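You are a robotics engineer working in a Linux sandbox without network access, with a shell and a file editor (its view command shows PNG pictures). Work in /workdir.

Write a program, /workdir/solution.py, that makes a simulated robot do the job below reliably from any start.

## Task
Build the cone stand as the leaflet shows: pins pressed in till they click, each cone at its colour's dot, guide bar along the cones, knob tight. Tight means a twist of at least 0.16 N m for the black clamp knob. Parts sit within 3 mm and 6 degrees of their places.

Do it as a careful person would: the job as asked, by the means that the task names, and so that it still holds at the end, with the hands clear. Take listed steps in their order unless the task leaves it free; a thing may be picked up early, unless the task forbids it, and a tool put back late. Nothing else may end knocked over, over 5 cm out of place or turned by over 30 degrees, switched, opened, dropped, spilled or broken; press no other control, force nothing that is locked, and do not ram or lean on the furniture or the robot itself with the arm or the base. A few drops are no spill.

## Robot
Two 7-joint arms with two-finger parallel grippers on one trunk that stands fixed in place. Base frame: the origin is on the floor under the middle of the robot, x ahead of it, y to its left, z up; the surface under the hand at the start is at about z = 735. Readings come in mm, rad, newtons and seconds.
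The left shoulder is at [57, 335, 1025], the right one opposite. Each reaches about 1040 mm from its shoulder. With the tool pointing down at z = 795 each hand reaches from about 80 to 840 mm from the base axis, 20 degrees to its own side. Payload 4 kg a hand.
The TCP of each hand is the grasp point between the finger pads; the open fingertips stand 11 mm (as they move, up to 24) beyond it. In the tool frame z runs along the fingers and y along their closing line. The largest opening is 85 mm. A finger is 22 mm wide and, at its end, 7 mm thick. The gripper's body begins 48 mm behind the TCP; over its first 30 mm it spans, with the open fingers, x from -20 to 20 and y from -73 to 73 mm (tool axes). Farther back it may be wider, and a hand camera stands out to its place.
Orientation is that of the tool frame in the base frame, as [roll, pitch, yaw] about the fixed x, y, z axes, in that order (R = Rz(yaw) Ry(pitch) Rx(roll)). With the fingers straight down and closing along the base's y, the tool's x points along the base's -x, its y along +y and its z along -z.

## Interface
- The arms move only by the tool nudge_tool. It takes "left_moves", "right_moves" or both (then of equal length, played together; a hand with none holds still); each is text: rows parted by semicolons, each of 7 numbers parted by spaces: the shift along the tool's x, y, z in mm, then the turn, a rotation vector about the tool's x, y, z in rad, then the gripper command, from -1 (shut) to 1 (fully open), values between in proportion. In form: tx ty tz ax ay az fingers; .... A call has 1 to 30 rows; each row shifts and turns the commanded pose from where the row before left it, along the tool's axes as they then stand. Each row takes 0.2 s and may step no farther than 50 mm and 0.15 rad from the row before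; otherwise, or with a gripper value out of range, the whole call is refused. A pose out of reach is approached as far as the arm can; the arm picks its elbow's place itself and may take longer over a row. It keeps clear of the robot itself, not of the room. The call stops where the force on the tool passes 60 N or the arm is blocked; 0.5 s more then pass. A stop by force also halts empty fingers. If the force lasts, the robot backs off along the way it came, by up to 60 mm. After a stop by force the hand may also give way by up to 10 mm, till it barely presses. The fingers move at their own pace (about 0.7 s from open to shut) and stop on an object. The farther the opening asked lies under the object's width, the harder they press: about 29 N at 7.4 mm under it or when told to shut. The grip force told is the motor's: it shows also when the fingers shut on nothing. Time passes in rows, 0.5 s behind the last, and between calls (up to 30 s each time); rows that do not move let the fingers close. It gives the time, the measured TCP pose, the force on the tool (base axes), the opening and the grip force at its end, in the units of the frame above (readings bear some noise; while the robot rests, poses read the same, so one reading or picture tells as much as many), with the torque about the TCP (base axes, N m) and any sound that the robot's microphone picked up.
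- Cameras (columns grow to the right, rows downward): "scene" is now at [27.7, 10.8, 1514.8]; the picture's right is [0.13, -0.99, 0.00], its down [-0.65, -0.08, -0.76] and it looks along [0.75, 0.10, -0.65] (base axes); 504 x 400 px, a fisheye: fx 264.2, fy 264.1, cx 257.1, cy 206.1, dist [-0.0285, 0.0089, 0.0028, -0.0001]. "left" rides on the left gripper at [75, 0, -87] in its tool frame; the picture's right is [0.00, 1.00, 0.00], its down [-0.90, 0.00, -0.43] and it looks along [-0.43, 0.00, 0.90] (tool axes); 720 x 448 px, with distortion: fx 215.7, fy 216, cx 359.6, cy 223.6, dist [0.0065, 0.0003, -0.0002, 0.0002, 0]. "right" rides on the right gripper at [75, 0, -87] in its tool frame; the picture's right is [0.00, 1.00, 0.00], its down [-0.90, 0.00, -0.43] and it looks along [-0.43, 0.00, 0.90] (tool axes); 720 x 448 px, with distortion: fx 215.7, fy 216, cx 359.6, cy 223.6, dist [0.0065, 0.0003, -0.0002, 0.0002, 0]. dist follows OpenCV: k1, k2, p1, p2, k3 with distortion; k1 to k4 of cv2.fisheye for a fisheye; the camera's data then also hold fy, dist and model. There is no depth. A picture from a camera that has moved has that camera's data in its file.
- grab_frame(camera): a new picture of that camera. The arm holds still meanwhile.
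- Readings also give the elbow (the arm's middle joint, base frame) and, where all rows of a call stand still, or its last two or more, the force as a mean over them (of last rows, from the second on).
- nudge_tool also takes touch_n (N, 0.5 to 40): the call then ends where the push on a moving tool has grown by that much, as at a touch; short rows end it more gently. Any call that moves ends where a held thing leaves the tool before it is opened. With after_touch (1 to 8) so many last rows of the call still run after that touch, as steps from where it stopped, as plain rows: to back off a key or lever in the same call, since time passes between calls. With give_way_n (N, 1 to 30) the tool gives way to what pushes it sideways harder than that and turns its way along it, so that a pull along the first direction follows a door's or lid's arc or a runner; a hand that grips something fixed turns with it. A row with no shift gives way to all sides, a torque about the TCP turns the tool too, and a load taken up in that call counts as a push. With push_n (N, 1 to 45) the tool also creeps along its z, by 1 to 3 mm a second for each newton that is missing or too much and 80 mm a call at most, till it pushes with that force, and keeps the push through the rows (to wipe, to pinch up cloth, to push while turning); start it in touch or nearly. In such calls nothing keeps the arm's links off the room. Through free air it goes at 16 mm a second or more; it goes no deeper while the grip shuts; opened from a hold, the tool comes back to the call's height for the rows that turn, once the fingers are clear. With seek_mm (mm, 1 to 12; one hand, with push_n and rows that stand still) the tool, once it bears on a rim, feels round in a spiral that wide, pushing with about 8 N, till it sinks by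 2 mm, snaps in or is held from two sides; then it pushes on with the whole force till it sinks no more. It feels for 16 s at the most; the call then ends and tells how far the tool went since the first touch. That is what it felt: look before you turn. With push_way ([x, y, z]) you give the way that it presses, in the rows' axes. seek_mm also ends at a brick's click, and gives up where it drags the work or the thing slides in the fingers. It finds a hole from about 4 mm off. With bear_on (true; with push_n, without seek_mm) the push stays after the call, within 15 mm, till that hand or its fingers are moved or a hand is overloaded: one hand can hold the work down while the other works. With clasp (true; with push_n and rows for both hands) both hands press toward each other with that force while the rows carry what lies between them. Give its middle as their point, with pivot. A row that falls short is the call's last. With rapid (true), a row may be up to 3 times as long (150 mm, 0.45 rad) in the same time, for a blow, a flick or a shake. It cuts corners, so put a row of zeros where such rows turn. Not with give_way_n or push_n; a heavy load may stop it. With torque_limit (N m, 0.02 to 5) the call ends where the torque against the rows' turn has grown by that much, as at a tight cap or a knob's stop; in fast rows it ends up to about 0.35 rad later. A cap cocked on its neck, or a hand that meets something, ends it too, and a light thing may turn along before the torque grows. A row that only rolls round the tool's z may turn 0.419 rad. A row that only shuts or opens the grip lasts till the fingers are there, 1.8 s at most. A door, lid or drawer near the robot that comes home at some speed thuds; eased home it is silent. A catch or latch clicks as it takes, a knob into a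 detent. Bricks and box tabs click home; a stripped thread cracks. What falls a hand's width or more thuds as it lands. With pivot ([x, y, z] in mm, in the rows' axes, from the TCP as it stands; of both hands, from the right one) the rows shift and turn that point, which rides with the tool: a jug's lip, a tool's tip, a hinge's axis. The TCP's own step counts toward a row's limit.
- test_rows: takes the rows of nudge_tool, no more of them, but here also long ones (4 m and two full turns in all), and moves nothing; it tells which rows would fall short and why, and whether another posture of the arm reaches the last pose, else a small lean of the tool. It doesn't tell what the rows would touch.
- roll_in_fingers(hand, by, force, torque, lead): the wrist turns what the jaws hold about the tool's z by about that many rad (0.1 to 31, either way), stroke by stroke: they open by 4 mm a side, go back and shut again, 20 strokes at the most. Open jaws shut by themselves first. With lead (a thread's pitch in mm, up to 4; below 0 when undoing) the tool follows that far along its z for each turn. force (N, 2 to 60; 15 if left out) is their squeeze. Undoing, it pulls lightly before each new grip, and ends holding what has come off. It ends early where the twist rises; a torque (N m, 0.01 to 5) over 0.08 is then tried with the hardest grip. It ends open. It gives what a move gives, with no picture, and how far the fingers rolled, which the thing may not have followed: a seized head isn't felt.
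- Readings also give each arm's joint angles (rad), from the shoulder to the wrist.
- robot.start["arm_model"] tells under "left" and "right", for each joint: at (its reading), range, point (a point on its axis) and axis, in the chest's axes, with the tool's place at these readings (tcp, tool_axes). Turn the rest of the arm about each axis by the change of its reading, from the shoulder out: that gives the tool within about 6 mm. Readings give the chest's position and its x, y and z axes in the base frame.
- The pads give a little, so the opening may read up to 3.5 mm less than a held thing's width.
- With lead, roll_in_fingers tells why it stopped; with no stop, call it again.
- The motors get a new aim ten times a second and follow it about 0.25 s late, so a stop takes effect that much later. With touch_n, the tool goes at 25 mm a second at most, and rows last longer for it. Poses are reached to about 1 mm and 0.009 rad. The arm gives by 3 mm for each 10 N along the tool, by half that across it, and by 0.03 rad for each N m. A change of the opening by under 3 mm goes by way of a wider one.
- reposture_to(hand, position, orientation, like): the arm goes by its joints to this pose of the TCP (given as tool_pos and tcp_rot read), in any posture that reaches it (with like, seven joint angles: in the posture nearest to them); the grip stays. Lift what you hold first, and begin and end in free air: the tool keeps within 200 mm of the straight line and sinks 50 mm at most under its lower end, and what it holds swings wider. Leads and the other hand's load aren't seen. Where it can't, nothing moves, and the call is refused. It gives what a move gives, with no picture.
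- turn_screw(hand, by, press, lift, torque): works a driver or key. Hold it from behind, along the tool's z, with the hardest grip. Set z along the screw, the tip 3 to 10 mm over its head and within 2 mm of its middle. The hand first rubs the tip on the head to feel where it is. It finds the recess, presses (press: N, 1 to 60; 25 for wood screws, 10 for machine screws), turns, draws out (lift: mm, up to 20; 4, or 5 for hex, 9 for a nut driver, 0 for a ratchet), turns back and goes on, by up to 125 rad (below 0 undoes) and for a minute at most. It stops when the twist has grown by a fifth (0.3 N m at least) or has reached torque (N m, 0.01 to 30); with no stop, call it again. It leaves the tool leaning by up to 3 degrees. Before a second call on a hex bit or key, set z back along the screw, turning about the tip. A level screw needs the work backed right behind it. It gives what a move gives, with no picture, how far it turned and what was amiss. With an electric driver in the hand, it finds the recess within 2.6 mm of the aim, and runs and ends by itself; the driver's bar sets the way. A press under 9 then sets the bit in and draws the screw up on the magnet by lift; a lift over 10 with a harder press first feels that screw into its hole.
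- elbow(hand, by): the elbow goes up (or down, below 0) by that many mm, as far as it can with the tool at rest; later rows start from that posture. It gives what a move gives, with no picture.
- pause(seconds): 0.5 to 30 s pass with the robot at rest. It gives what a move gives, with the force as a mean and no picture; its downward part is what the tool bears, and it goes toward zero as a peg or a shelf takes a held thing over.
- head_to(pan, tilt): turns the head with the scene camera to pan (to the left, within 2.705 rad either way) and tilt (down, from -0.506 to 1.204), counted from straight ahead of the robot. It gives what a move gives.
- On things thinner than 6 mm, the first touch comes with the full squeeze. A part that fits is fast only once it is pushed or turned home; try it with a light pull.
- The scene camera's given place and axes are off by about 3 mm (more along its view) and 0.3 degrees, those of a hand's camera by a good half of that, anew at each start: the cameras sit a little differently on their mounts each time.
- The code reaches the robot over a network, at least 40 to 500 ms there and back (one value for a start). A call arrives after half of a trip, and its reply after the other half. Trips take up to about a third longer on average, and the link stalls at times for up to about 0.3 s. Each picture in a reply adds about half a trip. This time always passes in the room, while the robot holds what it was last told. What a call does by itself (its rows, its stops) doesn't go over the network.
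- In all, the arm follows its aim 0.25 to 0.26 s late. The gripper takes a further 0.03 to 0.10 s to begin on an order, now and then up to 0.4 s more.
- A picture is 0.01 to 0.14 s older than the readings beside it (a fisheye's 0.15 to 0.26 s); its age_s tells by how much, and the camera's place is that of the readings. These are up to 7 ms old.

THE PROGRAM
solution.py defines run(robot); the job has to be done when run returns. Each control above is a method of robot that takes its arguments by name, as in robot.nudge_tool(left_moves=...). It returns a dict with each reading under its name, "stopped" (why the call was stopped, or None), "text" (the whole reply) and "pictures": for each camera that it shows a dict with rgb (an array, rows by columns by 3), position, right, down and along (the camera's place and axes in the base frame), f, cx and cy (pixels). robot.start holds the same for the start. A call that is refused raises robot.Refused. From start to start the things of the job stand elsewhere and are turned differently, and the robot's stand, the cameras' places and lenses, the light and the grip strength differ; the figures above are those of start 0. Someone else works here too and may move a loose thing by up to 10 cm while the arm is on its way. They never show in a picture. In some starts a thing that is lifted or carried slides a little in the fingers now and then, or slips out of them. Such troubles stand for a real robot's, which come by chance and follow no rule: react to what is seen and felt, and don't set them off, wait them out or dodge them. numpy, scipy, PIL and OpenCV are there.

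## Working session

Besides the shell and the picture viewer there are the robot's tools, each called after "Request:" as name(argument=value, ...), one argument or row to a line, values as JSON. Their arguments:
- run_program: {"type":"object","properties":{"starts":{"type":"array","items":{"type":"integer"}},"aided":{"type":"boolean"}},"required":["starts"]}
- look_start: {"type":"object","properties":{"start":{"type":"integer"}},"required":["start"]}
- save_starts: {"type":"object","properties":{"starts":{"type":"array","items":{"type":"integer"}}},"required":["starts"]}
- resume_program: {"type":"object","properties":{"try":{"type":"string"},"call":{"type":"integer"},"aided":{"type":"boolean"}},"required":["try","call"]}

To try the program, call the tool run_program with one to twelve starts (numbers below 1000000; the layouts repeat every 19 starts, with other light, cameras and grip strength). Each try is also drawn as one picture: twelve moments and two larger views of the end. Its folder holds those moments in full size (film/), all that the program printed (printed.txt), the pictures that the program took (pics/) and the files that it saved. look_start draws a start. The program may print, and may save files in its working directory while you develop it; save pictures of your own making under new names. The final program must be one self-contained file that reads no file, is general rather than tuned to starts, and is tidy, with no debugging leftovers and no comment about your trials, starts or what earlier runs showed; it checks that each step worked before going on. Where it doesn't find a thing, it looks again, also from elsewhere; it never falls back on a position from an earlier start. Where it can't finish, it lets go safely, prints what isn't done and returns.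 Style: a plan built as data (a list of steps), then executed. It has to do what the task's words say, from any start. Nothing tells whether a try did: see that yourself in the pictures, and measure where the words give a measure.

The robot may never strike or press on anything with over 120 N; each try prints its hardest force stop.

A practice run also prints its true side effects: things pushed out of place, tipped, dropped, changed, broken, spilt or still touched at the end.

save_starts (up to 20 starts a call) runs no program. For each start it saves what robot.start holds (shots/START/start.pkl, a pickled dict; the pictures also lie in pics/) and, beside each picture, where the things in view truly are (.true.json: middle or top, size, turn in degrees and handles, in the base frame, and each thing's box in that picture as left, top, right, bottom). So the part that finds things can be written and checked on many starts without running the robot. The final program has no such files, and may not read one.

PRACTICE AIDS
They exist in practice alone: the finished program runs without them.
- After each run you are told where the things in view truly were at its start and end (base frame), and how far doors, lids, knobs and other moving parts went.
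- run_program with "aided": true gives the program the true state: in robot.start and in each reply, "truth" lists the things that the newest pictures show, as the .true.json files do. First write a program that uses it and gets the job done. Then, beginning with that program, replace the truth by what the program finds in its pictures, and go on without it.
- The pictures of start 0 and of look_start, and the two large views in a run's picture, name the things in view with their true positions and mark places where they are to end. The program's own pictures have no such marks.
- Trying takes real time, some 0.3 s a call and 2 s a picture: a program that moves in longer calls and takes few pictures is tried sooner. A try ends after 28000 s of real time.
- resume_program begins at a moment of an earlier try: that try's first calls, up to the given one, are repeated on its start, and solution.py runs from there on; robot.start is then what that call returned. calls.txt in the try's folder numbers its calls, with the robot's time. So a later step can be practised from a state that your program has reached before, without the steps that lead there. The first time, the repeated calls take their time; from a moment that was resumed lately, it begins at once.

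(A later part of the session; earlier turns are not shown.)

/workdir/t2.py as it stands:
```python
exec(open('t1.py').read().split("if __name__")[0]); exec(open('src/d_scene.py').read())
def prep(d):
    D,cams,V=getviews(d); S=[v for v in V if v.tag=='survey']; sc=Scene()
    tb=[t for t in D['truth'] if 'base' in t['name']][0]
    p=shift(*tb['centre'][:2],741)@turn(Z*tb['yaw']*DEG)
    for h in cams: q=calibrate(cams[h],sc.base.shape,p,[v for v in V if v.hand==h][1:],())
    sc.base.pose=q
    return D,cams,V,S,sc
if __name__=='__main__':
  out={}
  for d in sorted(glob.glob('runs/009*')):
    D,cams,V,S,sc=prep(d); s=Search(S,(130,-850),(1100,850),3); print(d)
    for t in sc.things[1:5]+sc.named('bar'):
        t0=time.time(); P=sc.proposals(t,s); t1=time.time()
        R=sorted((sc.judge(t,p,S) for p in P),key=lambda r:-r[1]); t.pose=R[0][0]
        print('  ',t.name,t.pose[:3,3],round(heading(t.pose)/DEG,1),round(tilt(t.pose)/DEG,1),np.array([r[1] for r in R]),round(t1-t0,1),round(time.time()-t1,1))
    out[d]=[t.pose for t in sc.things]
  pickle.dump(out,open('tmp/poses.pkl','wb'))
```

```bash
cd /workdir && cat src/e_*.py src/f_*.py
```

```text
# ---------------------------------------------------------------- the arms

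DOWN = turn(Y * np.pi)
SHOULDER = np.array([57.0, -335.0, 1025.0])    # the right one; the left arm is its mirror image
UPPER_ARM, FOREARM, HAND = 421.0, 314.0, 309.5
SHORTEST_SPAN, LONGEST_SPAN = 262.0, 724.0     # from shoulder to wrist
JOINT_LIMITS = np.array([1.9, 2.1, 0.1, 2.5, 1.6, 1.95, 2.93])
TOUCH, STUCK = 4.5, 8.0                        # forces that end a move down and a move up


class Arm:
    """One arm, kept with its elbow up, and what its hand holds."""

    def __init__(self, robot, side):
        self.robot, self.side, self.reply = robot, side, robot.start
        self.sign = 1 if side == "left" else -1
        self.mirror = np.diag([1.0, -self.sign, 1.0, 1.0])
        self.shoulder = apply(self.mirror, SHOULDER)
        self.aim = self.pose
        self.opening = FULL_OPENING
        self.camera = Camera(robot.start["pictures"][side], self.aim[:3, 3])
        self.held, self.grip = None, None    # a thing, and its pose in the tool frame
        self.doubt = 0.0                     # how far that thing seems to have slid
        self.retreat = None                  # the pose in free air from which it came down
        self.barred = []                     # poses that led to trouble
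        self.sounds = ""

    def reading(self, name):
        return self.reply[f"{self.side}_{name}"]

    @property
    def pose(self):
        pose = shift(*self.reading("tool_pos"))
        pose[:3, :3] = Rotation.from_euler("xyz", self.reading("tcp_rot")).as_matrix()
        return pose

    def heard_click(self):
        return "snap" in self.sounds or "click" in self.sounds

    def body(self):
        """Points on the hand and on what it holds, in the tool frame."""
        if self.held is None:
            return gripper_points(round(self.opening))
        return np.vstack([gripper_points(round(self.held.kind.width)),
                          apply(self.grip, self.held.shape.points)])

    def span(self, pose):
        return norm(apply(pose, -HAND * Z) - self.shoulder)

    def posture(self, pose):
        """The joint angles for a pose, or None if it is out of reach."""
        span = self.span(pose)
        if not SHORTEST_SPAN <= span <= LONGEST_SPAN:
            return None
        pose = self.mirror @ pose @ self.mirror
        x, y, z = apply(pose, -HAND * Z) - SHOULDER
        swing = np.arctan2(y, x)
        bend = np.arccos((span ** 2 - UPPER_ARM ** 2 - FOREARM ** 2) / (2 * UPPER_ARM * FOREARM))
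        lean = np.arccos(z / span) - np.arctan2(FOREARM * np.sin(bend), UPPER_ARM + FOREARM * np.cos(bend))
        wrist = turn(Y * -(lean + bend)) @ turn(Z * -swing) @ pose
        twist = wrapped(np.arctan2(wrist[1, 2], wrist[0, 2]), np.pi)
        wrist = turn(Z * -twist) @ wrist
        flex = np.arctan2(wrist[0, 2], wrist[2, 2])
        roll = wrapped(np.pi - heading(turn(Y * -flex) @ wrist))
        joints = np.array([swing, lean, 0, bend, -twist, flex, roll])
        return joints if np.all(abs(joints) < JOINT_LIMITS) else None

    def pose_at(self, joints):
        swing, lean, _, bend, twist, flex, roll = joints
        pose = (shift(*SHOULDER) @ turn(Z * swing) @ turn(Y * lean) @ shift(z=UPPER_ARM)
                @ turn(Y * bend) @ shift(z=FOREARM) @ turn(Z * -twist)
                @ turn(Y * flex) @ shift(z=HAND) @ turn(Z * (np.pi - roll)))
        return self.mirror @ pose @ self.mirror

    def within_reach(self, pose):
        """The pose, moved level toward the shoulder or away from it as far as the arm needs."""
        way = apply(pose, -HAND * Z) - self.shoulder
        span = np.clip(norm(way), SHORTEST_SPAN + 1, LONGEST_SPAN - 1)
        level = way * (1, 1, 0)
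        return shift(*unit(level) * (np.sqrt(max(span ** 2 - way[2] ** 2, 0)) - norm(level))) @ pose

    def call(self, control, **arguments):
        """Run one of the robot's controls; gives why it stopped early, or None."""
        try:
            self.reply = getattr(self.robot, control)(**arguments)
        except self.robot.Refused as refusal:
            raise Trouble(f"the robot refused a move: {refusal}") from refusal
        self.sounds += str(self.reply.get("heard") or "")
        return self.reply["stopped"]

    def arrived(self, goal, stopped):
        """Take stock after a move: where the hand is, and whether it still holds its part."""
        short = not stopped and not alike(self.pose, goal, 7 + norm(self.reading("force")), 3 * DEG)
        self.aim = self.pose if stopped or short else goal
        if self.held and ("left the tool" in (stopped or "") or not self.gripping()):
            self.rows(np.zeros((5, 6)))
            if not self.gripping():
                thing, self.held = self.held, None
                thing.pose, thing.known = self.pose @ self.grip, False
                raise Trouble(f"the {thing.name} slipped out of the {self.side} hand")
        if short:
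            raise Trouble(f"the {self.side} arm fell short")

    def gripping(self):
        return self.reading("width") > 3 and self.reading("grasp_force") > 3

    def rows(self, rows, **options):
        fingers = 2 * self.opening / FULL_OPENING - 1
        text = "; ".join(" ".join(f"{value:.4f}" for value in (*row, fingers)) for row in rows)
        return self.call("nudge_tool", **{f"{self.side}_moves": text}, **options)

    def slide(self, *ways, step=4.0, touch=TOUCH):
        """Move along straight lines, till the push grows by `touch`; says whether it did."""
        rows = []
        for way in ways:
            count = int(np.clip(np.ceil(norm(way) / step), 1, 26))
            rows += [[*(way @ self.aim[:3, :3] / count), 0, 0, 0]] * count
        stopped = self.rows(rows, touch_n=touch)
        self.arrived(shift(*sum(ways)) @ self.aim, stopped)
        return bool(stopped)

    def jump(self, goal):
        """Move by the joints, through free air."""
        joints = self.posture(goal)
        if joints is None or alike(self.aim, goal, 12, 6 * DEG):
            joints = self.reading("joint angles")
        stopped = self.call("reposture_to", hand=self.side, position=goal[:3, 3].tolist(),
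                            orientation=Rotation.from_matrix(goal[:3, :3]).as_euler("xyz").tolist(),
                            like=[float(angle) for angle in joints])
        self.arrived(goal, stopped)
        if stopped:
            raise Trouble(f"the {self.side} hand was stopped: {stopped}")

    def spread(self, opening):
        """Open or shut the fingers."""
        if opening != self.opening:
            self.opening = opening
            self.rows(np.zeros((2, 6)))

    def take(self, thing):
        """Shut the fingers on a thing; they centre it and square it up."""
        kind, opening, seen = thing.kind, self.opening, inv(self.pose) @ thing.pose
        self.spread(0)
        if not self.gripping() or abs(self.reading("width") - kind.width) > 3 + 0.08 * kind.width:
            self.spread(opening)
            raise Trouble(f"the fingers didn't get hold of the {thing.name}")
        x, _, z = apply(seen, Z * kind.hold)
        self.grip = shift(x, 0, z) @ turn(Y * np.arctan2(seen[0, 2], seen[2, 2])) @ shift(z=-kind.hold)
        self.held, self.doubt, thing.stocked, thing.views = thing, 0.0, False, []

    def check_grip(self, view):
        """See how the held part lies in the fingers."""
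        pose = held_pose(self.held, view)
        self.doubt += apart(pose, self.held.pose)[0]
        self.held.pose, self.grip = pose, inv(view.tool) @ pose

    def ease_off(self):
        if norm(self.reading("force")) > 3:
            self.jump(shift(z=0.2) @ self.pose)

    def release(self, opening):
        self.ease_off()
        thing, self.held = self.held, None
        thing.pose = self.pose @ self.grip
        self.spread(opening)

    def back_off(self):
        """Go straight back to the free air from which the hand came down; a part that is stuck stays."""
        if self.retreat is not None and self.slide((self.retreat - self.aim)[:3, 3], step=5, touch=STUCK):
            if self.held:
                self.release(self.held.kind.width + PLAY)
            self.slide((self.retreat - self.aim)[:3, 3], step=5, touch=2 * STUCK)
            self.retreat = None
            raise Trouble(f"something held the {self.side} hand back")
        self.retreat = None

    def screw(self, twist):
        """Roll what lies between the fingers till it takes that twist; says whether it did."""
        stopped = None
        for _ in range(6):
            stopped = stopped or self.call("roll_in_fingers", hand=self.side, by=31, force=15, torque=twist, lead=1)
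        self.aim, self.opening = self.pose, self.reading("width")
        return "torque asked for" in (stopped or "")

    def look(self):
        picture = self.robot.grab_frame(camera=self.side)["pictures"][self.side]
        view = View(picture, self.camera, min(self.reading("width"), FULL_OPENING))
        if self.held:
            self.held.pose = view.tool @ self.grip
        return view


# ---------------------------------------------------------------- grasps and routes

PITCHES = (0, 12, -12, 24, -24, 36, -36, 48, -48, 60, -60, 75, -75, 90, -90, 110, -110, 130, -130)
PLAY, TIGHT_PLAY = 14.0, 5.0    # the fingers open this much wider than a part
CRUISE = 130.0       # least height over the table at which a hand or its load crosses it
HOVER = 20.0         # a part stops this far over the rim that it is to enter
REGRASP_COST = 8.0


@dataclass
class Grasp:
    """A pose of the tool on a part, and the pose in free air from which it is approached."""
    arm: Arm
    pose: np.ndarray
    hover: np.ndarray
    cost: float
    opening: float = FULL_OPENING


@dataclass
class Move:
    """How a part is taken up, and where it is put down for a new grip, if it needs one."""
    cost: float
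    grasp: Grasp
    stage: np.ndarray


class Planner:
    """Chooses hands, grasps and routes that are in reach and clear of the things."""

    def __init__(self, scene, arms):
        self.scene, self.arms = scene, arms

    def tool_on(self, kind, pose, spin, pitch):
        """The tool's pose on a part, the fingertips just clear of the floor; None if they miss it."""
        tip = fingertip(kind.width)
        tool = (pose @ shift(z=kind.hold) @ turn(Z * spin) @ turn(Y * (pitch * DEG + np.pi))
                @ shift(z=kind.depth - tip))
        if tool[2, 2] > 0.1 or abs(tool[2, 1]) > 0.36:
            return None
        tips = apply(tool, corners(22, kind.width, tip) + corners(22, kind.width + 14, tip)
                     + corners(22, kind.width + PLAY + 16, fingertip(kind.width + PLAY)))
        tool = shift(z=max((self.scene.floor(tips) + 1.8 - tips[:, 2]).max(), 0)) @ tool
        x, y, z = apply(inv(tool) @ pose, Z * kind.hold)
        return tool @ shift(y=y) if z < tip - 2 and abs(x) < 9 else None

    def rated(self, thing, tool, lift, arms):
        """The grasp for each arm that can bring the tool there from above."""
        way = unit(Z - tool[:3, 1] * tool[2, 1])
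        hover = shift(*way * lift) @ tool
        grasps = []
        for arm in arms:
            postures = [arm.posture(tool), arm.posture(hover)]
            if all(joints is not None and abs(joints[4]) < 1.4 for joints in postures):
                strain = max(arm.span(hover) - 700, 0) / 8 + 4 * max(abs(postures[0][6]) - 2.4, 0)
                strain += 15 * sum(alike(hover, barred, 25, 20 * DEG) for barred in arm.barred)
                grasps.append(Grasp(arm, tool, hover, strain + 0.1 * abs(postures[0][6])))
        if not grasps:
            return []
        opening = thing.kind.width + PLAY
        cost = self.crowding(thing, tool, way * lift, opening)
        if cost > 8:
            tight = thing.kind.width + TIGHT_PLAY
            cost, opening = min((cost, opening), (self.crowding(thing, tool, way * lift, tight) + 6, tight))
        cost += 5 * angle_between(tool[:3, 2], -Z) ** 2
        return [replace(grasp, cost=grasp.cost + cost, opening=opening) for grasp in grasps if cost < np.inf]

    def crowding(self, thing, tool, way, opening):
        """A cost for how near the hand comes to other things as it rises that way; endless if it hits one."""
        hand = apply(tool, gripper_points(round(opening)))
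        if not self.scene.in_bounds(hand) or hand[norm(hand - tool[:3, 3], axis=1) > 70, 2].min() < TABLE_Z + 12:
            return np.inf
        gap = 14.0
        for rise in np.arange(0, norm(way), 15):
            gap = min(gap, self.scene.gap(hand + unit(way) * rise, [thing]))
            if gap < 0.5:
                return np.inf
        return (14 - gap) ** 2 / 10

    def options(self, thing, pose, lift):
        """The best grasp of a thing in that pose, for each arm and pitch that has one."""
        best = {}
        if self.scene.covering(thing, pose):
            return best
        pose = levelled(thing.kind, pose)
        for pitch, spin in product(PITCHES, thing.kind.spins()):
            tool = self.tool_on(thing.kind, pose, spin, pitch)
            for grasp in self.rated(thing, tool, lift, self.arms) if tool is not None else ():
                grasp.cost += abs(pitch) / 30
                if grasp.cost < best.setdefault((grasp.arm, pitch), grasp).cost:
                    best[grasp.arm, pitch] = grasp
        return best

    def stages(self, thing):
        """Poses in which a thing can be put down on the mat for a new grip."""
        return [shift(*spot[:2]) @ pose for spot in self.scene.free_spots(thing, 4)
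                for degrees in thing.kind.rests if degrees < 180
                for pose in resting(thing.kind, degrees, spot[2], 45 * DEG)]

    def first_move(self, thing, goal):
        """The cheapest way to bring a thing to the goal or, with no goal, out of the way."""
        starts = self.options(thing, thing.pose, approach(thing))
        ends = {} if goal is None else self.options(thing, goal, thing.kind.entry + HOVER)
        moves = [link(starts, ends)]
        if goal is None:
            moves += [link(starts, self.options(thing, pose, 30), pose) for pose in self.stages(thing)]
        elif moves[0].cost > cheapest(starts) + cheapest(ends) + REGRASP_COST:
            stages = [(pose, self.options(thing, pose, 30)) for pose in self.stages(thing)]
            onward = [link(options, ends).cost for _, options in stages]
            for (pose, options), rest in zip(stages, onward):
                rest = min(rest, *(link(options, other).cost + REGRASP_COST + last
                                   for (_, other), last in zip(stages, onward)))
                moves.append(link(starts, options, pose))
                moves[-1].cost += REGRASP_COST + rest
        return min(moves, key=attrgetter("cost"))

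    def next_to_move(self, spare, goal):
        """The handiest of the spare parts and the goal, or else a thing that is in their way and None."""
        spare = sorted(spare, key=lambda thing: norm(thing.middle - goal[:3, 3]))
        costs = {}
        for thing in spare:
            costs[thing] = self.first_move(thing, goal).cost
            if costs[thing] < REGRASP_COST / 2:
                break
        if min(costs.values()) < np.inf:
            return min(costs, key=costs.get), goal
        places = np.vstack([apply(pose, spare[0].shape.points) for pose in [goal] + [t.pose for t in spare]])
        gaps = {other: other.distance(places).min() for other in self.scene.others() if other.loose}
        for other in sorted(gaps, key=lambda other: gaps[other] + 100 * (other in spare)):
            if gaps[other] < 100 and not other.stocked and self.first_move(other, None).grasp:
                return other, None
        raise Trouble(f"no {spare[0].name} can be reached")

    def from_above(self, thing, poses):
        """The best grasp along a part's axis, in any of these poses."""
        tools = [self.tool_on(thing.kind, pose, spin, 0) for pose in poses for spin in thing.kind.spins()]
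        grasps = [grasp for tool in tools if tool is not None
                  for grasp in self.rated(thing, tool, approach(thing), self.arms)]
        if not grasps:
            raise Trouble(f"the {thing.name} can't be reached from above")
        return min(grasps, key=attrgetter("cost"))

    def resting_place(self, arm):
        """Where the hand can best lay down what it holds."""
        choices = [(self.delivery(arm, pose, 30), pose) for pose in self.stages(arm.held)]
        choices = [(grasp.cost + 10 * tilt(pose), pose) for grasp, pose in choices if grasp]
        if not choices:
            raise Trouble(f"there is no room to lay the {arm.held.name} down")
        return min(choices, key=itemgetter(0))[1]

    def delivery(self, arm, goal, lift):
        """The best pose of the hand that puts its part, as it is held, at the goal."""
        thing = arm.held
        goal = levelled(thing.kind, goal)
        grasps = [grasp for spin in thing.kind.spins()
                  for grasp in self.rated(thing, goal @ turn(Z * spin) @ inv(arm.grip), lift, [arm])]
        return min(grasps, key=lambda grasp: grasp.cost + min(apart(arm.aim, grasp.pose)[1] * 3, 0.7), default=None)

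    def slack(self, arm, stops):
        """By how much the hand keeps more room than it needs on its way through these poses."""
        postures = [arm.posture(stop) for stop in stops]
        if any(joints is None for joints in postures[1:]):
            return -np.inf
        body, ignored = arm.body(), [arm.held]
        ends = [(stop[:2, 3], self.scene.gap(apply(stop, body), ignored) - 3) for stop in (stops[0], stops[-1])]
        least = np.inf
        for (a, start), (b, end) in pairwise(zip(stops, postures)):
            distance, angle = apart(a, b)
            for share in np.linspace(0, 1, int(distance / 20 + angle / 0.15) + 3)[1:]:
                straight = shift(*(b - a)[:3, 3] * share) @ a
                pose = straight if start is None else arm.pose_at(start + share * (end - start))
                points = apply(pose, body)
                if apart(pose, straight)[0] > 120 or not self.scene.in_bounds(points + (5, 5, 0)):
                    return -np.inf
                wanted = min(18, *(gap + 0.15 * norm(pose[:2, 3] - place) for place, gap in ends))
                least = min(least, self.scene.gap(points, ignored) - wanted)
        return least

    def route(self, arm, goal):
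        """Poses through which the hand gets to the goal: up, across and down."""
        routes = []
        nearby = alike(shift(z=(goal - arm.aim)[2, 3]) @ arm.aim, goal, 45, 25 * DEG)
        for height in [0] * nearby + list(CRUISE + np.arange(0, 180, 25)):
            first, last = (arm.within_reach(shift(z=lacking(arm, pose, height)) @ pose) for pose in (arm.aim, goal))
            stops = [arm.aim]
            for stop in (first, *between(arm, first, last, height), last):
                if not alike(stop, stops[-1], 4, DEG) and not alike(stop, goal, 4, DEG):
                    stops.append(stop)
            routes.append((self.slack(arm, stops + [goal]), stops[1:] + [goal]))
            if routes[-1][0] >= 0:
                break
        slack, stops = max(routes, key=itemgetter(0))
        if slack < -6:
            raise Trouble(f"the {arm.side} hand has no free way")
        return stops

    def vantage(self, arm, spot, height, yaw):
        """A free pose that looks down on a spot, turned near to that yaw without a long roll of the wrist."""
        roll = arm.reading("joint angles")[6]
        for lift in (0, 50, 100, 150):
            choices = []
            for change in np.arange(-180, 180, 15) * DEG:
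                pose = arm.within_reach(shift(*spot[:2], TABLE_Z + height + lift) @ turn(Z * (yaw + change)) @ DOWN)
                joints, points = arm.posture(pose), apply(pose, arm.body())
                if joints is not None and self.scene.in_bounds(points) and self.scene.gap(points, [arm.held]) > 22:
                    choices.append((abs(change) + 0.7 * (abs(joints[6] - roll) > 4), pose))
            if choices:
                return min(choices, key=itemgetter(0))[1]
        raise Trouble(f"the {arm.side} hand can't get a view from there")


def cheapest(options):
    return min((grasp.cost for grasp in options.values()), default=np.inf)


def link(starts, ends, stage=None):
    """The cheapest grip that suits both ends of a move."""
    moves = [Move(grasp.cost + ends[key].cost, grasp, stage) for key, grasp in starts.items() if key in ends]
    return min(moves, key=attrgetter("cost"), default=Move(np.inf, None, None))


def lacking(arm, pose, height):
    """How far the hand or its load hangs below that height over the table."""
    return max(TABLE_Z + height - apply(pose, arm.body())[:, 2].min(), 0)


def between(arm, first, last, height):
    """Poses that part a long move of the joints into short ones, none below that height."""
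    start, end = arm.posture(first), arm.posture(last)
    if start is not None and end is not None:
        for joints in np.linspace(start, end, int(abs(end - start)[:6].max() / 0.8) + 2)[1:-1]:
            while lacking(arm, arm.pose_at(joints), height):
                joints[1] -= 0.02
            yield arm.pose_at(joints)


def levelled(kind, pose):
    """The same look of a round part, with its x axis level."""
    if kind.sides:
        return pose
    axis = pose[:3, 2] if tilt(pose) > DEG else X
    return kind.spun_like(pose, turn(Z * np.arctan2(axis[0], -axis[1])) @ turn(X * tilt(pose)))


def approach(thing):
    """From how far above its grasp the hand looks at a thing and comes down on it."""
    grip_z = apply(thing.pose, Z * thing.kind.hold)[2]
    return apply(thing.pose, thing.shape.points)[:, 2].max() - grip_z + thing.kind.depth + 22
```

```bash
cd /workdir && cat src/g_*.py; cat dev.py; cat rp.py; cat ed.py; cat lg.sh
```

```text
# ---------------------------------------------------------------- the work

PECKS = sorted(product(range(-3, 4), range(-1, 2)), key=norm)[:15]    # along and across the fingers
PRESS = 22.0          # on a pin, to make it click
KNOB_TWIST = 0.23     # N m; the task's 0.16 with room for the wrist sensor's noise
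ATTEMPTS = 6


class Fitter:
    """Carries out the steps of the plan. A step that goes wrong raises Trouble."""

    def __init__(self, robot):
        self.robot = robot
        self.arms = [Arm(robot, side) for side in ("right", "left")]
        self.scene = Scene()
        self.planner = Planner(self.scene, self.arms)
        self.dots = {}

    # ---- moving

    def carrier(self):
        return next((arm for arm in self.arms if arm.held), None)

    def move(self, arm, goal):
        if not alike(arm.aim, goal, 0.6, 0.3 * DEG):
            for stop in self.planner.route(arm, goal):
                arm.jump(stop)

    def park(self, arm):
        mat = self.scene.mat
        aside = max(arm.sign * mat.pose[1, 3] + 135, 0) if mat.known else 0
        spot = arm.shoulder + (max(300 - 0.45 * aside, 170), arm.sign * aside, 0)
        self.move(arm, self.planner.vantage(arm, spot, 300, np.pi))

    def travel(self, arm, goal):
        """Bring one hand to a pose, with the other out of its way."""
        for other in self.arms:
            if other is not arm:
                self.park(other)
        self.move(arm, goal)

    def descend(self, grasp, farther=0.0):
        """Go from the hover down to the grasp, or till a touch; gives how far the hand stayed above it."""
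        arm, way = grasp.arm, (grasp.pose - grasp.hover)[:3, 3]
        self.travel(arm, grasp.hover)
        arm.retreat = grasp.hover
        arm.slide((grasp.pose - arm.aim)[:3, 3] + farther * unit(way))
        return (arm.pose - grasp.pose)[2, 3]

    def lower(self, grasp, peck):
        """Lower the held part, making up for the arm's error over the rim; gives how high it stayed."""
        arm, kind = grasp.arm, grasp.arm.held.kind
        across = unit(grasp.pose[:3, 1] * (1, 1, 0))
        goal = (grasp.pose @ arm.grip)[:3, 3] + kind.catch * (peck[0] * np.cross(Z, across) + peck[1] * across)
        arm.back_off()
        arm.retreat = grasp.hover
        for height in (kind.entry + 3, -3 - arm.doubt):
            x, y, z = goal - (arm.pose @ arm.grip)[:3, 3]
            if arm.slide(np.array([x, y, 0]), Z * (z + height)):
                break
        return (arm.pose @ arm.grip)[2, 3] - goal[2]

    def feel_in(self, grasp):
        """Lower the held part to its seat. If it meets a rim, lift it and try beside that spot."""
        arm, kind, heights = grasp.arm, grasp.arm.held.kind, {}

        def inside(height):
            return min(height + arm.doubt, height + kind.entry - max(heights.values())) < kind.caught

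        self.travel(arm, grasp.hover)
        for peck in PECKS:
            heights[peck] = self.lower(grasp, peck)
            best = min(heights, key=heights.get)
            if inside(heights[peck]) or inside(heights[best]) and inside(self.lower(grasp, best)):
                return
        raise Trouble(f"the {arm.held.name} didn't go in")

    # ---- looking

    def look(self, arm):
        """Take a picture, and notice loose things that are no longer where they were."""
        view, scene = arm.look(), self.scene
        for thing in scene.others(*(hand.held for hand in self.arms)):
            if thing.loose and not thing.stocked and scene.missing_in(view, thing):
                thing.known = False
                scene.find(thing, Search([view], thing.middle - 150, thing.middle + 150, 2), CERTAIN)
        return view

    def view_from(self, arm, spot, height, yaw=0.0):
        self.travel(arm, self.planner.vantage(arm, spot, height, yaw))
        if not arm.held:
            arm.spread(FULL_OPENING)
        return arm.look()

    def tour(self, arm, yaw=0.0):
        """Views of one half of the mat and what lies around it."""
        spots = ((-40, 370), (100, 380), (90, 110), (-40, 130))
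        return [self.view_from(arm, self.scene.mat.pose[:2, 3] + (x, arm.sign * y), 265, arm.sign * yaw)
                for x, y in spots]

    def find_base(self):
        """Find the base and the mat from high up."""
        views = [View(self.robot.start["pictures"][arm.side], arm.camera, FULL_OPENING) for arm in self.arms]
        for x in (430, 330, 520):
            views += [self.view_from(self.arms[0], (x, y), 310) for y in (80, -150)]
            search = Search(views, *TABLE_AREA, 3)
            if self.scene.find(self.scene.base, search, CERTAIN) and self.scene.find(self.scene.mat, search):
                return
        raise Trouble("the base on its mat is not to be seen")

    def survey(self):
        """Calibrate the hand cameras on the base, read its dots and find the parts."""
        scene, base, views = self.scene, self.scene.base, []
        for arm in self.arms:
            own = self.tour(arm) + [self.view_from(arm, base.middle + arm.sign * 20 * Y, 170, arm.sign * yaw)
                                    for yaw in (0, np.pi / 2, np.pi)]
            pose, score = scene.judge(base, base.pose, own[-1:])
            if score < CERTAIN:
                self.find_base()
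                raise Trouble("the base has moved")
            scene.note(base, calibrate(arm.camera, base.shape, pose, own[2:], ()), own)
            views += own
        self.dots = scene.dot_places(views)
        search = Search(views, *TABLE_AREA, 3)
        for thing in scene.things:
            if not thing.known and not scene.find(thing, search) and thing.name in STOCK:
                self.locate(thing)

    def locate(self, thing):
        """Look for a thing around its last place, then all over the table; says whether it was found."""
        arms = [self.carrier()] if self.carrier() else self.arms
        views = []
        if thing.pose is not None:
            centre = thing.middle
            arm = min(arms, key=lambda hand: norm(hand.shoulder - centre))
            views = [self.view_from(arm, centre[:2] + offset, 220) for offset in ((-50, -70), (50, 0), (-50, 70))]
            reach = 200 + thing.shape.radius
            if self.scene.find(thing, Search(views, centre - reach, centre + reach, 2), CERTAIN):
                return True
        views += [view for arm in arms for view in self.tour(arm, np.pi / 2)]
        return self.scene.find(thing, Search(views, *TABLE_AREA, 2.5))

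    def inspect(self, arm, thing):
        """Look at a loose thing from close by; gives how far from the expected place it is."""
        before, view = thing.middle, self.look(arm)
        if not thing.known or not self.scene.confirm(thing, view):
            raise Trouble(f"the {thing.name} is not where it was")
        return norm(thing.middle - before)

    def check_base(self, view):
        if not self.scene.confirm_base(view):
            raise Trouble("the base is not where it was")

    def check_seated(self, arm, thing, seat):
        """See that a part sits in its place, from other sides too if the first look leaves doubt."""
        views = [arm.look()]
        for yaw in (0, arm.sign * np.pi / 2, None):
            self.check_base(views[-1])
            if self.scene.confirm_seated(thing, seat, views):
                return
            if yaw is not None:
                views.append(self.view_from(arm, thing.middle, thing.middle[2] - TABLE_Z + 110, yaw))
        raise Trouble(f"the {thing.name} doesn't sit in its place")

    # ---- handling

    def pick(self, thing, goal):
        """Take a thing up; gives where to put it for a new grip, or None if it can go to the goal."""
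        moved = np.inf
        for _ in range(4):
            move = self.planner.first_move(thing, goal)
            grasp = move.grasp
            if grasp is None:
                raise Trouble(f"the {thing.name} can't be gripped where it is")
            grasp.arm.spread(grasp.opening)
            self.travel(grasp.arm, grasp.hover)
            if moved < 5:
                break
            moved = self.inspect(grasp.arm, thing)
        arm = grasp.arm
        if self.descend(grasp) > 3:
            arm.barred.append(grasp.hover)
            raise Trouble(f"the fingers met something over the {thing.name}")
        if norm(arm.reading("force")) > TOUCH / 2:
            arm.slide(2 * Z)
        if self.inspect(arm, thing) > 5:
            raise Trouble(f"the {thing.name} has moved")
        arm.take(thing)
        arm.retreat = shift(z=(grasp.hover - arm.aim)[2, 3]) @ arm.aim
        arm.back_off()
        return move.stage

    def bring(self, arm, target, lift):
        """Hold the part over the place that target() gives, seeing how it lies in the fingers."""
        for look in range(5):
            grasp = self.planner.delivery(arm, target(), lift)
            if grasp is None:
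                raise Trouble(f"the {arm.held.name} can't be put there as it is held")
            if look and alike(arm.aim, grasp.hover, 3, 3 * DEG):
                break
            self.travel(arm, grasp.hover)
            view = self.look(arm)
            arm.check_grip(view)
            self.check_base(view)
        return grasp

    def put_down(self, arm, stage):
        thing = arm.held
        grasp = self.bring(arm, lambda: stage, 30)
        self.descend(grasp, farther=12)
        arm.release(grasp.opening)
        self.rise_over(arm, thing)
        self.inspect(arm, thing)

    def rise_over(self, arm, thing):
        above = arm.within_reach(shift(z=approach(thing)) @ arm.aim)
        arm.back_off()
        if above[2, 3] > arm.aim[2, 3] + 5:
            self.move(arm, above)

    def fetch(self, name, goal):
        """Take up a part of that name with a grip that can put it at the goal."""
        scene = self.scene
        for _ in range(5):
            spare = [thing for thing in scene.named(name) if thing.loose and (thing.known or self.locate(thing))]
            if not spare:
                raise Trouble(f"no {name} is to be seen")
            stage = self.pick(*self.planner.next_to_move(spare, goal))
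            if stage is None:
                return
            self.put_down(self.carrier(), stage)
        raise Trouble(f"no {name} could be gripped well")

    # ---- the steps

    def install(self, name, place, height):
        """Put a part on the base: at that place along it or that colour's dot, its foot at that height."""
        scene, seat = self.scene, shift(self.dots.get(place, place), 0, height)
        if not scene.base.known and not self.locate(scene.base):
            raise Trouble("the base is not to be seen")
        if not self.carrier():
            self.fetch(name, scene.target(seat))
        arm = self.carrier()
        thing, arm.sounds = arm.held, ""
        grasp = self.bring(arm, lambda: scene.target(seat), thing.kind.entry + HOVER)
        self.feel_in(grasp)
        if name == "pin":
            arm.slide(-30 * Z, step=2, touch=PRESS)
            arm.ease_off()
            if not arm.heard_click():
                raise Trouble("the pin didn't click")
        arm.release(grasp.opening)
        if name == "pin":
            thing.pose, thing.seat = scene.target(seat), seat
            arm.back_off()
        else:
            self.rise_over(arm, thing)
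            self.check_seated(arm, thing, seat)

    def tighten(self, name, height):
        """Screw the knob down till it takes the twist."""
        knob = self.scene.named(name)[0]
        grasp = self.planner.from_above(knob, [knob.pose])
        arm = grasp.arm
        arm.spread(grasp.opening)
        if self.descend(grasp) > 4:
            raise Trouble("the fingers met something over the knob")
        tight = arm.screw(KNOB_TWIST)
        arm.back_off()
        self.check_seated(arm, knob, shift(z=height))
        if not tight:
            raise Trouble("the knob is not tight")

    def straighten(self, name):
        """Tightening turns the bar within the play of its joints: guide it back between the fingers."""
        bar = self.scene.named(name)[0]
        aim = 0.0
        for _ in range(4):
            nominal = self.scene.base.pose @ bar.seat
            grasp = self.planner.from_above(bar, [nominal @ turn(Z * aim) @ shift(x) for x in (-100, 100)])
            arm = grasp.arm
            view = self.view_from(arm, nominal[:3, 3], nominal[2, 3] - TABLE_Z + 80)
            self.check_base(view)
            twist, offset = self.scene.bar_error(bar, view)
            if abs(twist) < 1.5 * DEG and offset < 2:
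                return
            arm.spread(70)
            if self.descend(grasp) > 4:
                raise Trouble("the fingers met something over the bar")
            for opening in (50, 38, 29, bar.kind.width + 1.5, 50):
                arm.spread(opening)
            arm.back_off()
        raise Trouble("the bar doesn't stay along the cones")

    # ---- when something goes wrong

    def recover(self, let_go):
        """Bring the hands into free air; with let_go, also lay down what they hold."""
        for arm in self.arms:
            with suppress(Trouble):
                arm.back_off()
            if arm.held and let_go:
                with suppress(Trouble):
                    self.put_down(arm, self.planner.resting_place(arm))

    def attempt(self, step):
        """Do a step, again if it goes wrong; says whether it is done."""
        for attempt in range(1, ATTEMPTS + 1):
            try:
                step.action(self, *step.arguments)
                return True
            except Trouble as trouble:
                print(f"{step.title}: {trouble}")
                self.recover(let_go=attempt % 2 == 0)
        return False

    def withdraw(self):
        for arm in self.arms:
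            with suppress(Trouble):
                self.park(arm)


# ---------------------------------------------------------------- the plan


@dataclass
class Step:
    title: str
    action: callable
    arguments: tuple = ()


ENDS_FIRST = sorted(PIN_PLACES, key=lambda x: (x < 0, -abs(x)))
PLAN = [
    Step("find the base", Fitter.find_base),
    Step("find the parts", Fitter.survey),
    *[Step(f"{name} at {x:+} mm", Fitter.install, (name, x, height))
      for name, height in (("pin", 6), ("pad", 20), ("insert", 32)) for x in ENDS_FIRST],
    *[Step(f"{colour} cone at its dot", Fitter.install, (f"{colour} cone", colour, 32)) for colour in HUES],
    Step("black mast into the base", Fitter.install, ("lower mast", 0, 7)),
    Step("silver mast into the black one", Fitter.install, ("upper mast", 0, 102)),
    Step("guide bar onto the mast", Fitter.install, ("bar", 0, 190)),
    Step("knob onto the stud", Fitter.install, ("knob", 0, 208)),
    Step("knob tight", Fitter.tighten, ("knob", 202)),
    Step("guide bar along the cones", Fitter.straighten, ("bar",)),
]


def run(robot):
    fitter = Fitter(robot)
    undone = list(dropwhile(fitter.attempt, PLAN))
    fitter.withdraw()
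    print("Not done: " + "; ".join(step.title for step in undone) if undone else "The cone stand is built.")


# ======== dev recorder
import time, pickle, traceback, builtins
np.set_printoptions(precision=1, suppress=True, linewidth=220)
LOG = open('log.txt', 'w'); REC = open('rec.pkl', 'wb'); T0 = time.time(); DEV = dict(n=0, truth=[], f=None, clock=0)
def log(*a): builtins.print(*a, file=LOG, flush=True)
def print(*a): log('!!', *a); builtins.print(*a)
def truthname(n):
    for k in ('pad', 'insert', 'lower mast', 'upper mast', 'bar', 'knob', 'pin', 'base'):
        if k in n: return k
    return n.split()[0] + ' cone'
def terr(t):
    c = [x for x in DEV['truth'] if truthname(x['name']) == t.name]
    if t.pose is None: return '-'
    s = f"{t.middle} t{tilt(t.pose)/DEG:.1f}" + (f" h{heading(t.pose)/DEG:.1f}" if t.kind.sides else '')
    if not c: return s
    x = min(c, key=lambda x: norm(x['centre'] - t.middle)); return s + f" ERR {t.middle-x['centre']} t{x['tilt']}" + (f" h{x['yaw']}" if t.kind.sides else '')
def state():
    f = DEV['f']
    return dict(things=[(t.pose, t.known, t.stocked, t.seat, [v.n for v in t.views]) for t in f.scene.things], dots=f.dots,
                arms=[dict(aim=a.aim, opening=a.opening, grip=a.grip, retreat=a.retreat, held=f.scene.things.index(a.held) if a.held else None, offset=a.camera.offset, error=a.camera.error, width=a.reading('width')) for a in f.arms])
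class Spy:
    def __init__(s, r): s.r = r; s.start = r.start; s.Refused = r.Refused
    def __getattr__(s, name):
        def f(**k):
            try: r = getattr(s.r, name)(**k)
            except s.r.Refused as e: log('   REFUSED', name, k, e); raise
            DEV['n'] += 1
            if name == 'grab_frame':
                DEV['truth'] = r.get('truth', []); h = k['camera']
                pickle.dump(dict(n=DEV['n'], hand=h, cam={a: b for a, b in r['pictures'][h].items() if a != 'rgb'}, truth=DEV['truth'], **state()), REC); REC.flush()
                log(f"   {DEV['n']} look {h}"); return r
            h = k.get('hand') or ('left' if 'left_moves' in k else 'right')
            what = name[:6]
            if name == 'nudge_tool':
                R = np.array([x.split() for x in k[h + '_moves'].split(';')], float); what = f"rows{len(R)} {R[:,:3].sum(0)} g{(R[-1,6]+1)*42.5:.0f} " + ' '.join(f'{a}={b}' for a, b in k.items() if 'moves' not in a and a != 'push_way')
            if name == 'reposture_to': what += f" e{np.array(r[h+'_tool_pos'])-k['position']} dj{abs(np.array(r[h+'_joint angles'])-k.get('like',0)).max():.2f} j7={r[h+'_joint angles'][6]:.1f}"
            extra = [l[:150] for l in r['text'].split('\n') if not l.startswith(('clock', 'left_', 'right_', 'right joints', 'left joints', 'chest', 'head', 'stopped', 'truth'))]
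            log(f"   {DEV['n']} +{r['clock']-DEV['clock']:.1f} {h[0]} {what} @{np.array(r[h+'_tool_pos'])} F{np.array(r[h+'_force'])} w{r[h+'_width']}/{r[h+'_grasp_force']}", (r['stopped'] or '')[:60], *extra); DEV['clock'] = r['clock']
            return r
        return f
def spy(owner, name, text):
    old = getattr(owner, name) if owner else globals()[name]
    def f(*a, **k):
        r = old(*a, **k); t = text(r, *a)
        if t: log(' ', name, t)
        return r
    setattr(owner, name, f) if owner else globals().__setitem__(name, f)
spy(View, '__init__', lambda r, v, *a: setattr(v, 'n', DEV['n']))
spy(Fitter, '__init__', lambda r, f, *a: DEV.update(f=f))
spy(Scene, 'find', lambda r, s, t, *a: f"{t.name} {r} {terr(t)} {s.score(t, t.pose, t.views) if r else 0:.2f}")
spy(Scene, 'confirm', lambda r, s, t, v: f"{t.name} {r} {terr(t)} {s.score(t, t.pose, [v]):.2f}")
spy(Scene, 'confirm_base', lambda r, s, v: f"{r} {terr(s.base)} {s.score(s.base, s.base.pose, [v]):.2f}" + (f" top {terr(s.mast_top())} sway {(s.target(np.eye(4))-s.base.pose)[:2,3]}" if s.mast_top() else ''))
spy(Scene, 'confirm_seated', lambda r, s, t, seat, v: f"{t.name} {r} {terr(t)} {match(t.shape, t.pose, v, s.others(t)):.2f} off {(t.pose-s.base.pose@seat)[:3,3]}")
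spy(Scene, 'bar_error', lambda r, s, t, v: f"{r[0]/DEG:.1f} {r[1]:.1f} {terr(t)}")
spy(None, 'held_pose', lambda r, t, v: f"{t.name} d{(inv(v.tool)@(r-t.pose)@[0,0,t.kind.hold,1])[:3]} {apart(r,t.pose)[1]/DEG:.1f} {match(t.shape, t.pose, [v]):.2f}>{match(t.shape, r, [v]):.2f} {terr(Thing(t.name, r))}")
spy(Fitter, 'lower', lambda r, f, g, p: f"{p} h{r:.1f} miss {((g.arm.pose-g.pose)@g.arm.grip)[:2,3]}")
spy(None, 'calibrate', lambda r, c, *a: f"{terr(Thing('base', r))} {c.error[:3,3]}")
spy(Planner, 'first_move', lambda r, p, t, *a: f"{t.name} {t.middle} {r.cost:.1f}" + (f" {r.grasp.arm.side} z{r.grasp.pose[:3,2]*10} x{r.grasp.pose[:3,0]*10}" if r.grasp else '') + (f" stage {r.stage[:3,3]} {r.stage[:3,2]}" if r.stage is not None else ''))
_attempt = Fitter.attempt
def attempt(f, step):
    log('==', step.title, 'call', DEV['n'], 'clock', DEV['clock'], 'real', round(time.time() - T0)); pickle.dump(dict(n=DEV['n'], step=step.title, **state()), REC)
    return time.time() - T0 < DEV.get('limit', 4000) and _attempt(f, step)
Fitter.attempt = attempt
_run = run
def run(robot):
    try: _run(Spy(robot))
    except Exception: log(traceback.format_exc()); builtins.print(traceback.format_exc()[-600:])
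    print('clock', DEV['clock'], 'real', round(time.time() - T0))

def mini(f, name, height): Fitter.install(f, name, 'red', height)
MINI = PLAN[:2] + [Step(n, mini, (n, h)) for n, h in (('pin', 6), ('pad', 20), ('insert', 32), ('red cone', 32))] + PLAN[-6:]
# replay helper: load a run's looks with the state at that time
import pickle,glob,json,sys,time
exec(''.join(open(f).read() for f in sorted(glob.glob('/workdir/src/[a-z]_*.py'))))
np.set_printoptions(precision=1,suppress=True,linewidth=200)
class Run:
    def __init__(s,d):
        s.d=d=d if d.startswith('runs') else 'runs/'+d; s.recs=[]; f=open(d+'/rec.pkl','rb')
        while True:
            try: s.recs.append(pickle.load(f))
            except Exception: break
        s.looks={r['n']:r for r in s.recs if 'hand' in r}
        files=sorted(x for x in glob.glob(d+'/pics/*.png') if '/000_' not in x)
        s.files=dict(zip(sorted(s.looks),files)); s.cache={}
    def rgb(s,n): return cv2.imread(s.files[n])[...,::-1]
    def view(s,n,err=None):
        r=s.looks[n]; i=('right','left').index(r['hand']); a=r['arms'][i]
        c=Camera.__new__(Camera); c.offset=a['offset']; c.error=s.recs[-1]['arms'][i]['error']
        if n not in s.cache: s.cache[n]=View(dict(r['cam'],rgb=s.rgb(n)),c,min(a['width'],85)); s.cache[n].n=n
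        return s.cache[n]
    def state(s,n,step=False):
        r=s.looks[n] if not step else [x for x in s.recs if 'step' in x and x['n']==n][0]; sc=Scene()
        for t,(p,k,st,seat,vs) in zip(sc.things,r['things']): t.pose,t.known,t.stocked,t.seat=p,k,st,seat; t.vn=[v for v in vs if v in s.files]
        a=r['arms'][('right','left').index(r.get('hand','right'))]; held=None
        if a['held'] is not None and not step: held=sc.things[a['held']]; held.pose=s.view(n).tool@a['grip']
        return sc,held
def overlay(v,items,box=None,scale=4,pad=25):
    cols=[(0,255,0),(255,0,255),(0,255,255),(255,128,0)]
    P=[v.project(v.outline(sh,p)[0]) for sh,p in items]
    if box is None:
        A=np.vstack([v.project(apply(p,sh.points)) for sh,p in items]); box=(*np.maximum(A.min(0)-pad,0).astype(int),*np.minimum(A.max(0)+pad,(720,448)).astype(int))
    x0,y0,x1,y1=box; im=cv2.resize(v.rgb[y0:y1,x0:x1,::-1],None,fx=scale,fy=scale,interpolation=cv2.INTER_CUBIC)
    for px,c in zip(P,cols):
        for p in px: cv2.circle(im,tuple(np.rint((p-(x0,y0)+.5)*scale-.5).astype(int).tolist()),1,c,-1)
    return im
def grid(ims,cols,out='tmp/o.png'):
    h=max(i.shape[0] for i in ims); w=max(i.shape[1] for i in ims); rows=-(-len(ims)//cols); G=np.zeros((rows*h,cols*w,3),np.uint8)
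    for k,i in enumerate(ims): G[k//cols*h:k//cols*h+i.shape[0],k%cols*w:k%cols*w+i.shape[1]]=i
    cv2.imwrite(out,G)
def sub(f,a,b):
    import glob
    f=glob.glob(f'/workdir/src/{f}*')[0]; s=open(f).read(); assert a in s,(f,a); open(f,'w').write(s.replace(a,b))
def between(f,a,b,new):
    import glob
    f=glob.glob(f'/workdir/src/{f}*')[0]; s=open(f).read(); i=s.index(a); j=s.index(b,i+1) if b else len(s); open(f,'w').write(s[:i]+new+s[j:])
#!/bin/bash
# lg.sh RUN FROM TO : log lines between call numbers, without plain repostures
awk -v a=$2 -v b=$3 '/^   [0-9]+ /{n=$1} n>=a && n<=b' runs/$1/log.txt | grep -v -E "${4:-first_move|repost|look (left|right)}" | sed -e 's/stopped in row/STOP/; s/ (right hand)//; s/ (left hand)//; s/: the force on the tool changed//; s/  */ /g' | cut -c1-170
```

```bash
cd /workdir && cat t4.py; cat ds.py; cat t7.py; ls runs
```

```text
exec(open('t2.py').read().split("\nif __name__")[0])
def truthname(n):
    for k in ('pad','insert','lower mast','upper mast','bar','knob','pin','base'):
        if k in n: return k
    return n.split()[0]+' cone'
def compare(t,truth):
    c=[x for x in truth if truthname(x['name'])==t.name]
    if not c: return 0,t.middle
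    x=min(c,key=lambda x:norm(x['centre']-t.middle)); return max(norm(x['centre']-t.middle),abs(x['tilt']-tilt(t.pose)/DEG)/2),f"{t.middle-x['centre']} tilt {x['tilt']}"
if __name__=='__main__':
  out={}; J=[]; j0=Scene.judge
  def j(s,t,p,v): J.append(j0(s,t,p,v)); return J[-1]
  Scene.judge=j
  for d in sorted(glob.glob('runs/009*')):
    D,cams,V,S,sc=prep(d); sc.base.known=True; S=[v for v in V if v.tag!='close']; s=Search(S,(130,-850),(1100,850),3); print(d,sc.dot_places(S)); T0=time.time()
    for t in sc.things[1:]:
        if t.known: continue
        J.clear()
        if not sc.find(t,s): print('  MISSING',t.name,max(r[1] for r in J)); continue
        best=[r[1] for r in J if r[0] is t.pose][0]
        tr=[x['centre'] for x in D['truth'] if truthname(x['name'])==t.name]+[t.middle]
        alt=max([r for r in J if min(norm(apply(r[0],t.shape.middle)-c) for c in tr)>8]+[(t.pose,0)],key=lambda r:r[1])
        e,txt=compare(t,D['truth'])
        if e>2 or best<.55 or best-alt[1]<.2 and t.name not in('mat','leaflet'): print('  ',t.name,txt,round(tilt(t.pose)/DEG),round(best,2),'alt',round(alt[1],2),alt[0][:3,3],round(tilt(alt[0])/DEG))
    out[d]=[t.pose for t in sc.things]; print(round(time.time()-T0))
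  pickle.dump(out,open('tmp/poses.pkl','wb'))
import pickle,glob,cv2,numpy as np,json
def dataset(d):
    D=pickle.load(open(d+'/data.pkl','rb'))
    fs=[f for f in sorted(glob.glob(d+'/pics/*.png')) if '/000_' not in f]
    for f,x in zip(fs,D['data']): x['cam']['rgb']=cv2.imread(f)[:,:,::-1].copy(); x['file']=f
    return D
# offline planner test on the survey data sets
import time,sys
exec(open('solution.py').read())
from ds import *
np.set_printoptions(precision=1,suppress=True,linewidth=200)
P=pickle.load(open('tmp/poses.pkl','rb'))
class R: pass
_route=Planner.route
def route(p,arm,goal):
    try: return _route(p,arm,goal)
    except Trouble:
        print('   from',arm.aim[:3,3],arm.aim[:3,2],arm.posture(arm.aim),'to',goal[:3,3],goal[:3,2],arm.posture(goal),arm.held and arm.held.name)
        _s=Planner.slack
        def slack(p,arm,stops): r=_s(p,arm,stops); print('     ',round(r,1),[(s[:3,3].round().tolist(),arm.posture(s) is not None) for s in stops[1:-1]]); return r
        Planner.slack=slack
        try: _route(p,arm,goal)
        finally: Planner.slack=_s
Planner.route=route
for d in [d for d in sorted(P) if not sys.argv[1:] or d[-2:] in sys.argv[1:]]:
    D=pickle.load(open(d+'/data.pkl','rb')); r=R(); r.start=D['start']; r.start['pictures']={h:json.load(open(f'{d}/pics/000_{h}.json')) for h in('left','right')}
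    f=Fitter(r); sc=f.scene; f.dots={'yellow': -135, 'green': -55, 'red': 55, 'blue': 135}
    for t,p in zip(sc.things,P[d]): t.pose=p; t.known=True; t.stocked=t.name in('pin','lower mast','upper mast')
    N=[0]
    def jump(a,g): a.aim=g; N[0]+=1; assert alike(a.pose_at(a.posture(g)),g,.01,.001)
    Arm.jump=jump
    print(d,sc.base.middle); t0=time.time()
    for st in PLAN:
        if st.action is not Fitter.install: continue
        name,place,h=st.arguments; seat=shift(f.dots.get(place,place),0,h); goal=sc.target(seat)
        try:
          for _ in range(5):
            t,gl=f.planner.next_to_move([t for t in sc.named(name) if t.loose],goal)
            m=f.planner.first_move(t,gl); c,g,stage=m.cost,m.grasp,m.stage; a=g.arm
            a.opening=t.kind.width+PLAY; f.travel(a,g.hover); a.held=t; a.grip=inv(g.pose)@t.pose
            g2=f.planner.delivery(a,goal if stage is None else stage,t.kind.entry+HOVER if stage is None else 30); f.travel(a,g2.hover)
            t1,t2=(angle_between(x.pose[:3,2],-Z)/DEG for x in(g,g2))
            if c>8 or stage is not None or max(t1,t2)>13: print('  ',st.title,t.name,t.middle,round(tilt(t.pose)/DEG),a.side,round(c,1),round(g.cost,1),round(g2.cost,1),'tilts',round(t1),round(t2),'' if stage is None else f'stage {stage[:3,3]} {stage[:3,2]}')
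            t.pose=g2.pose@a.grip; a.held=None; t.stocked=False
            f.move(a,a.within_reach(shift(z=max(approach(t),t.kind.entry+HOVER))@g2.pose))
            if stage is None: t.seat=seat; break
        except Trouble as e: print('  TROUBLE',st.title,e); [setattr(a,'held',None) for a in f.arms]
    print('  jumps',N[0],round(time.time()-t0))
002_start1
003_start0
004_start0
005_start0
006_start0
007_start0
008_start0
009_start20
009_start22
009_start23
009_start24
009_start26
009_start27
009_start31
009_start35
010_start20
010_start22
010_start24
010_start31
011_start0
011_start24
011_start31
011_start35
012_start24
012_start31
```

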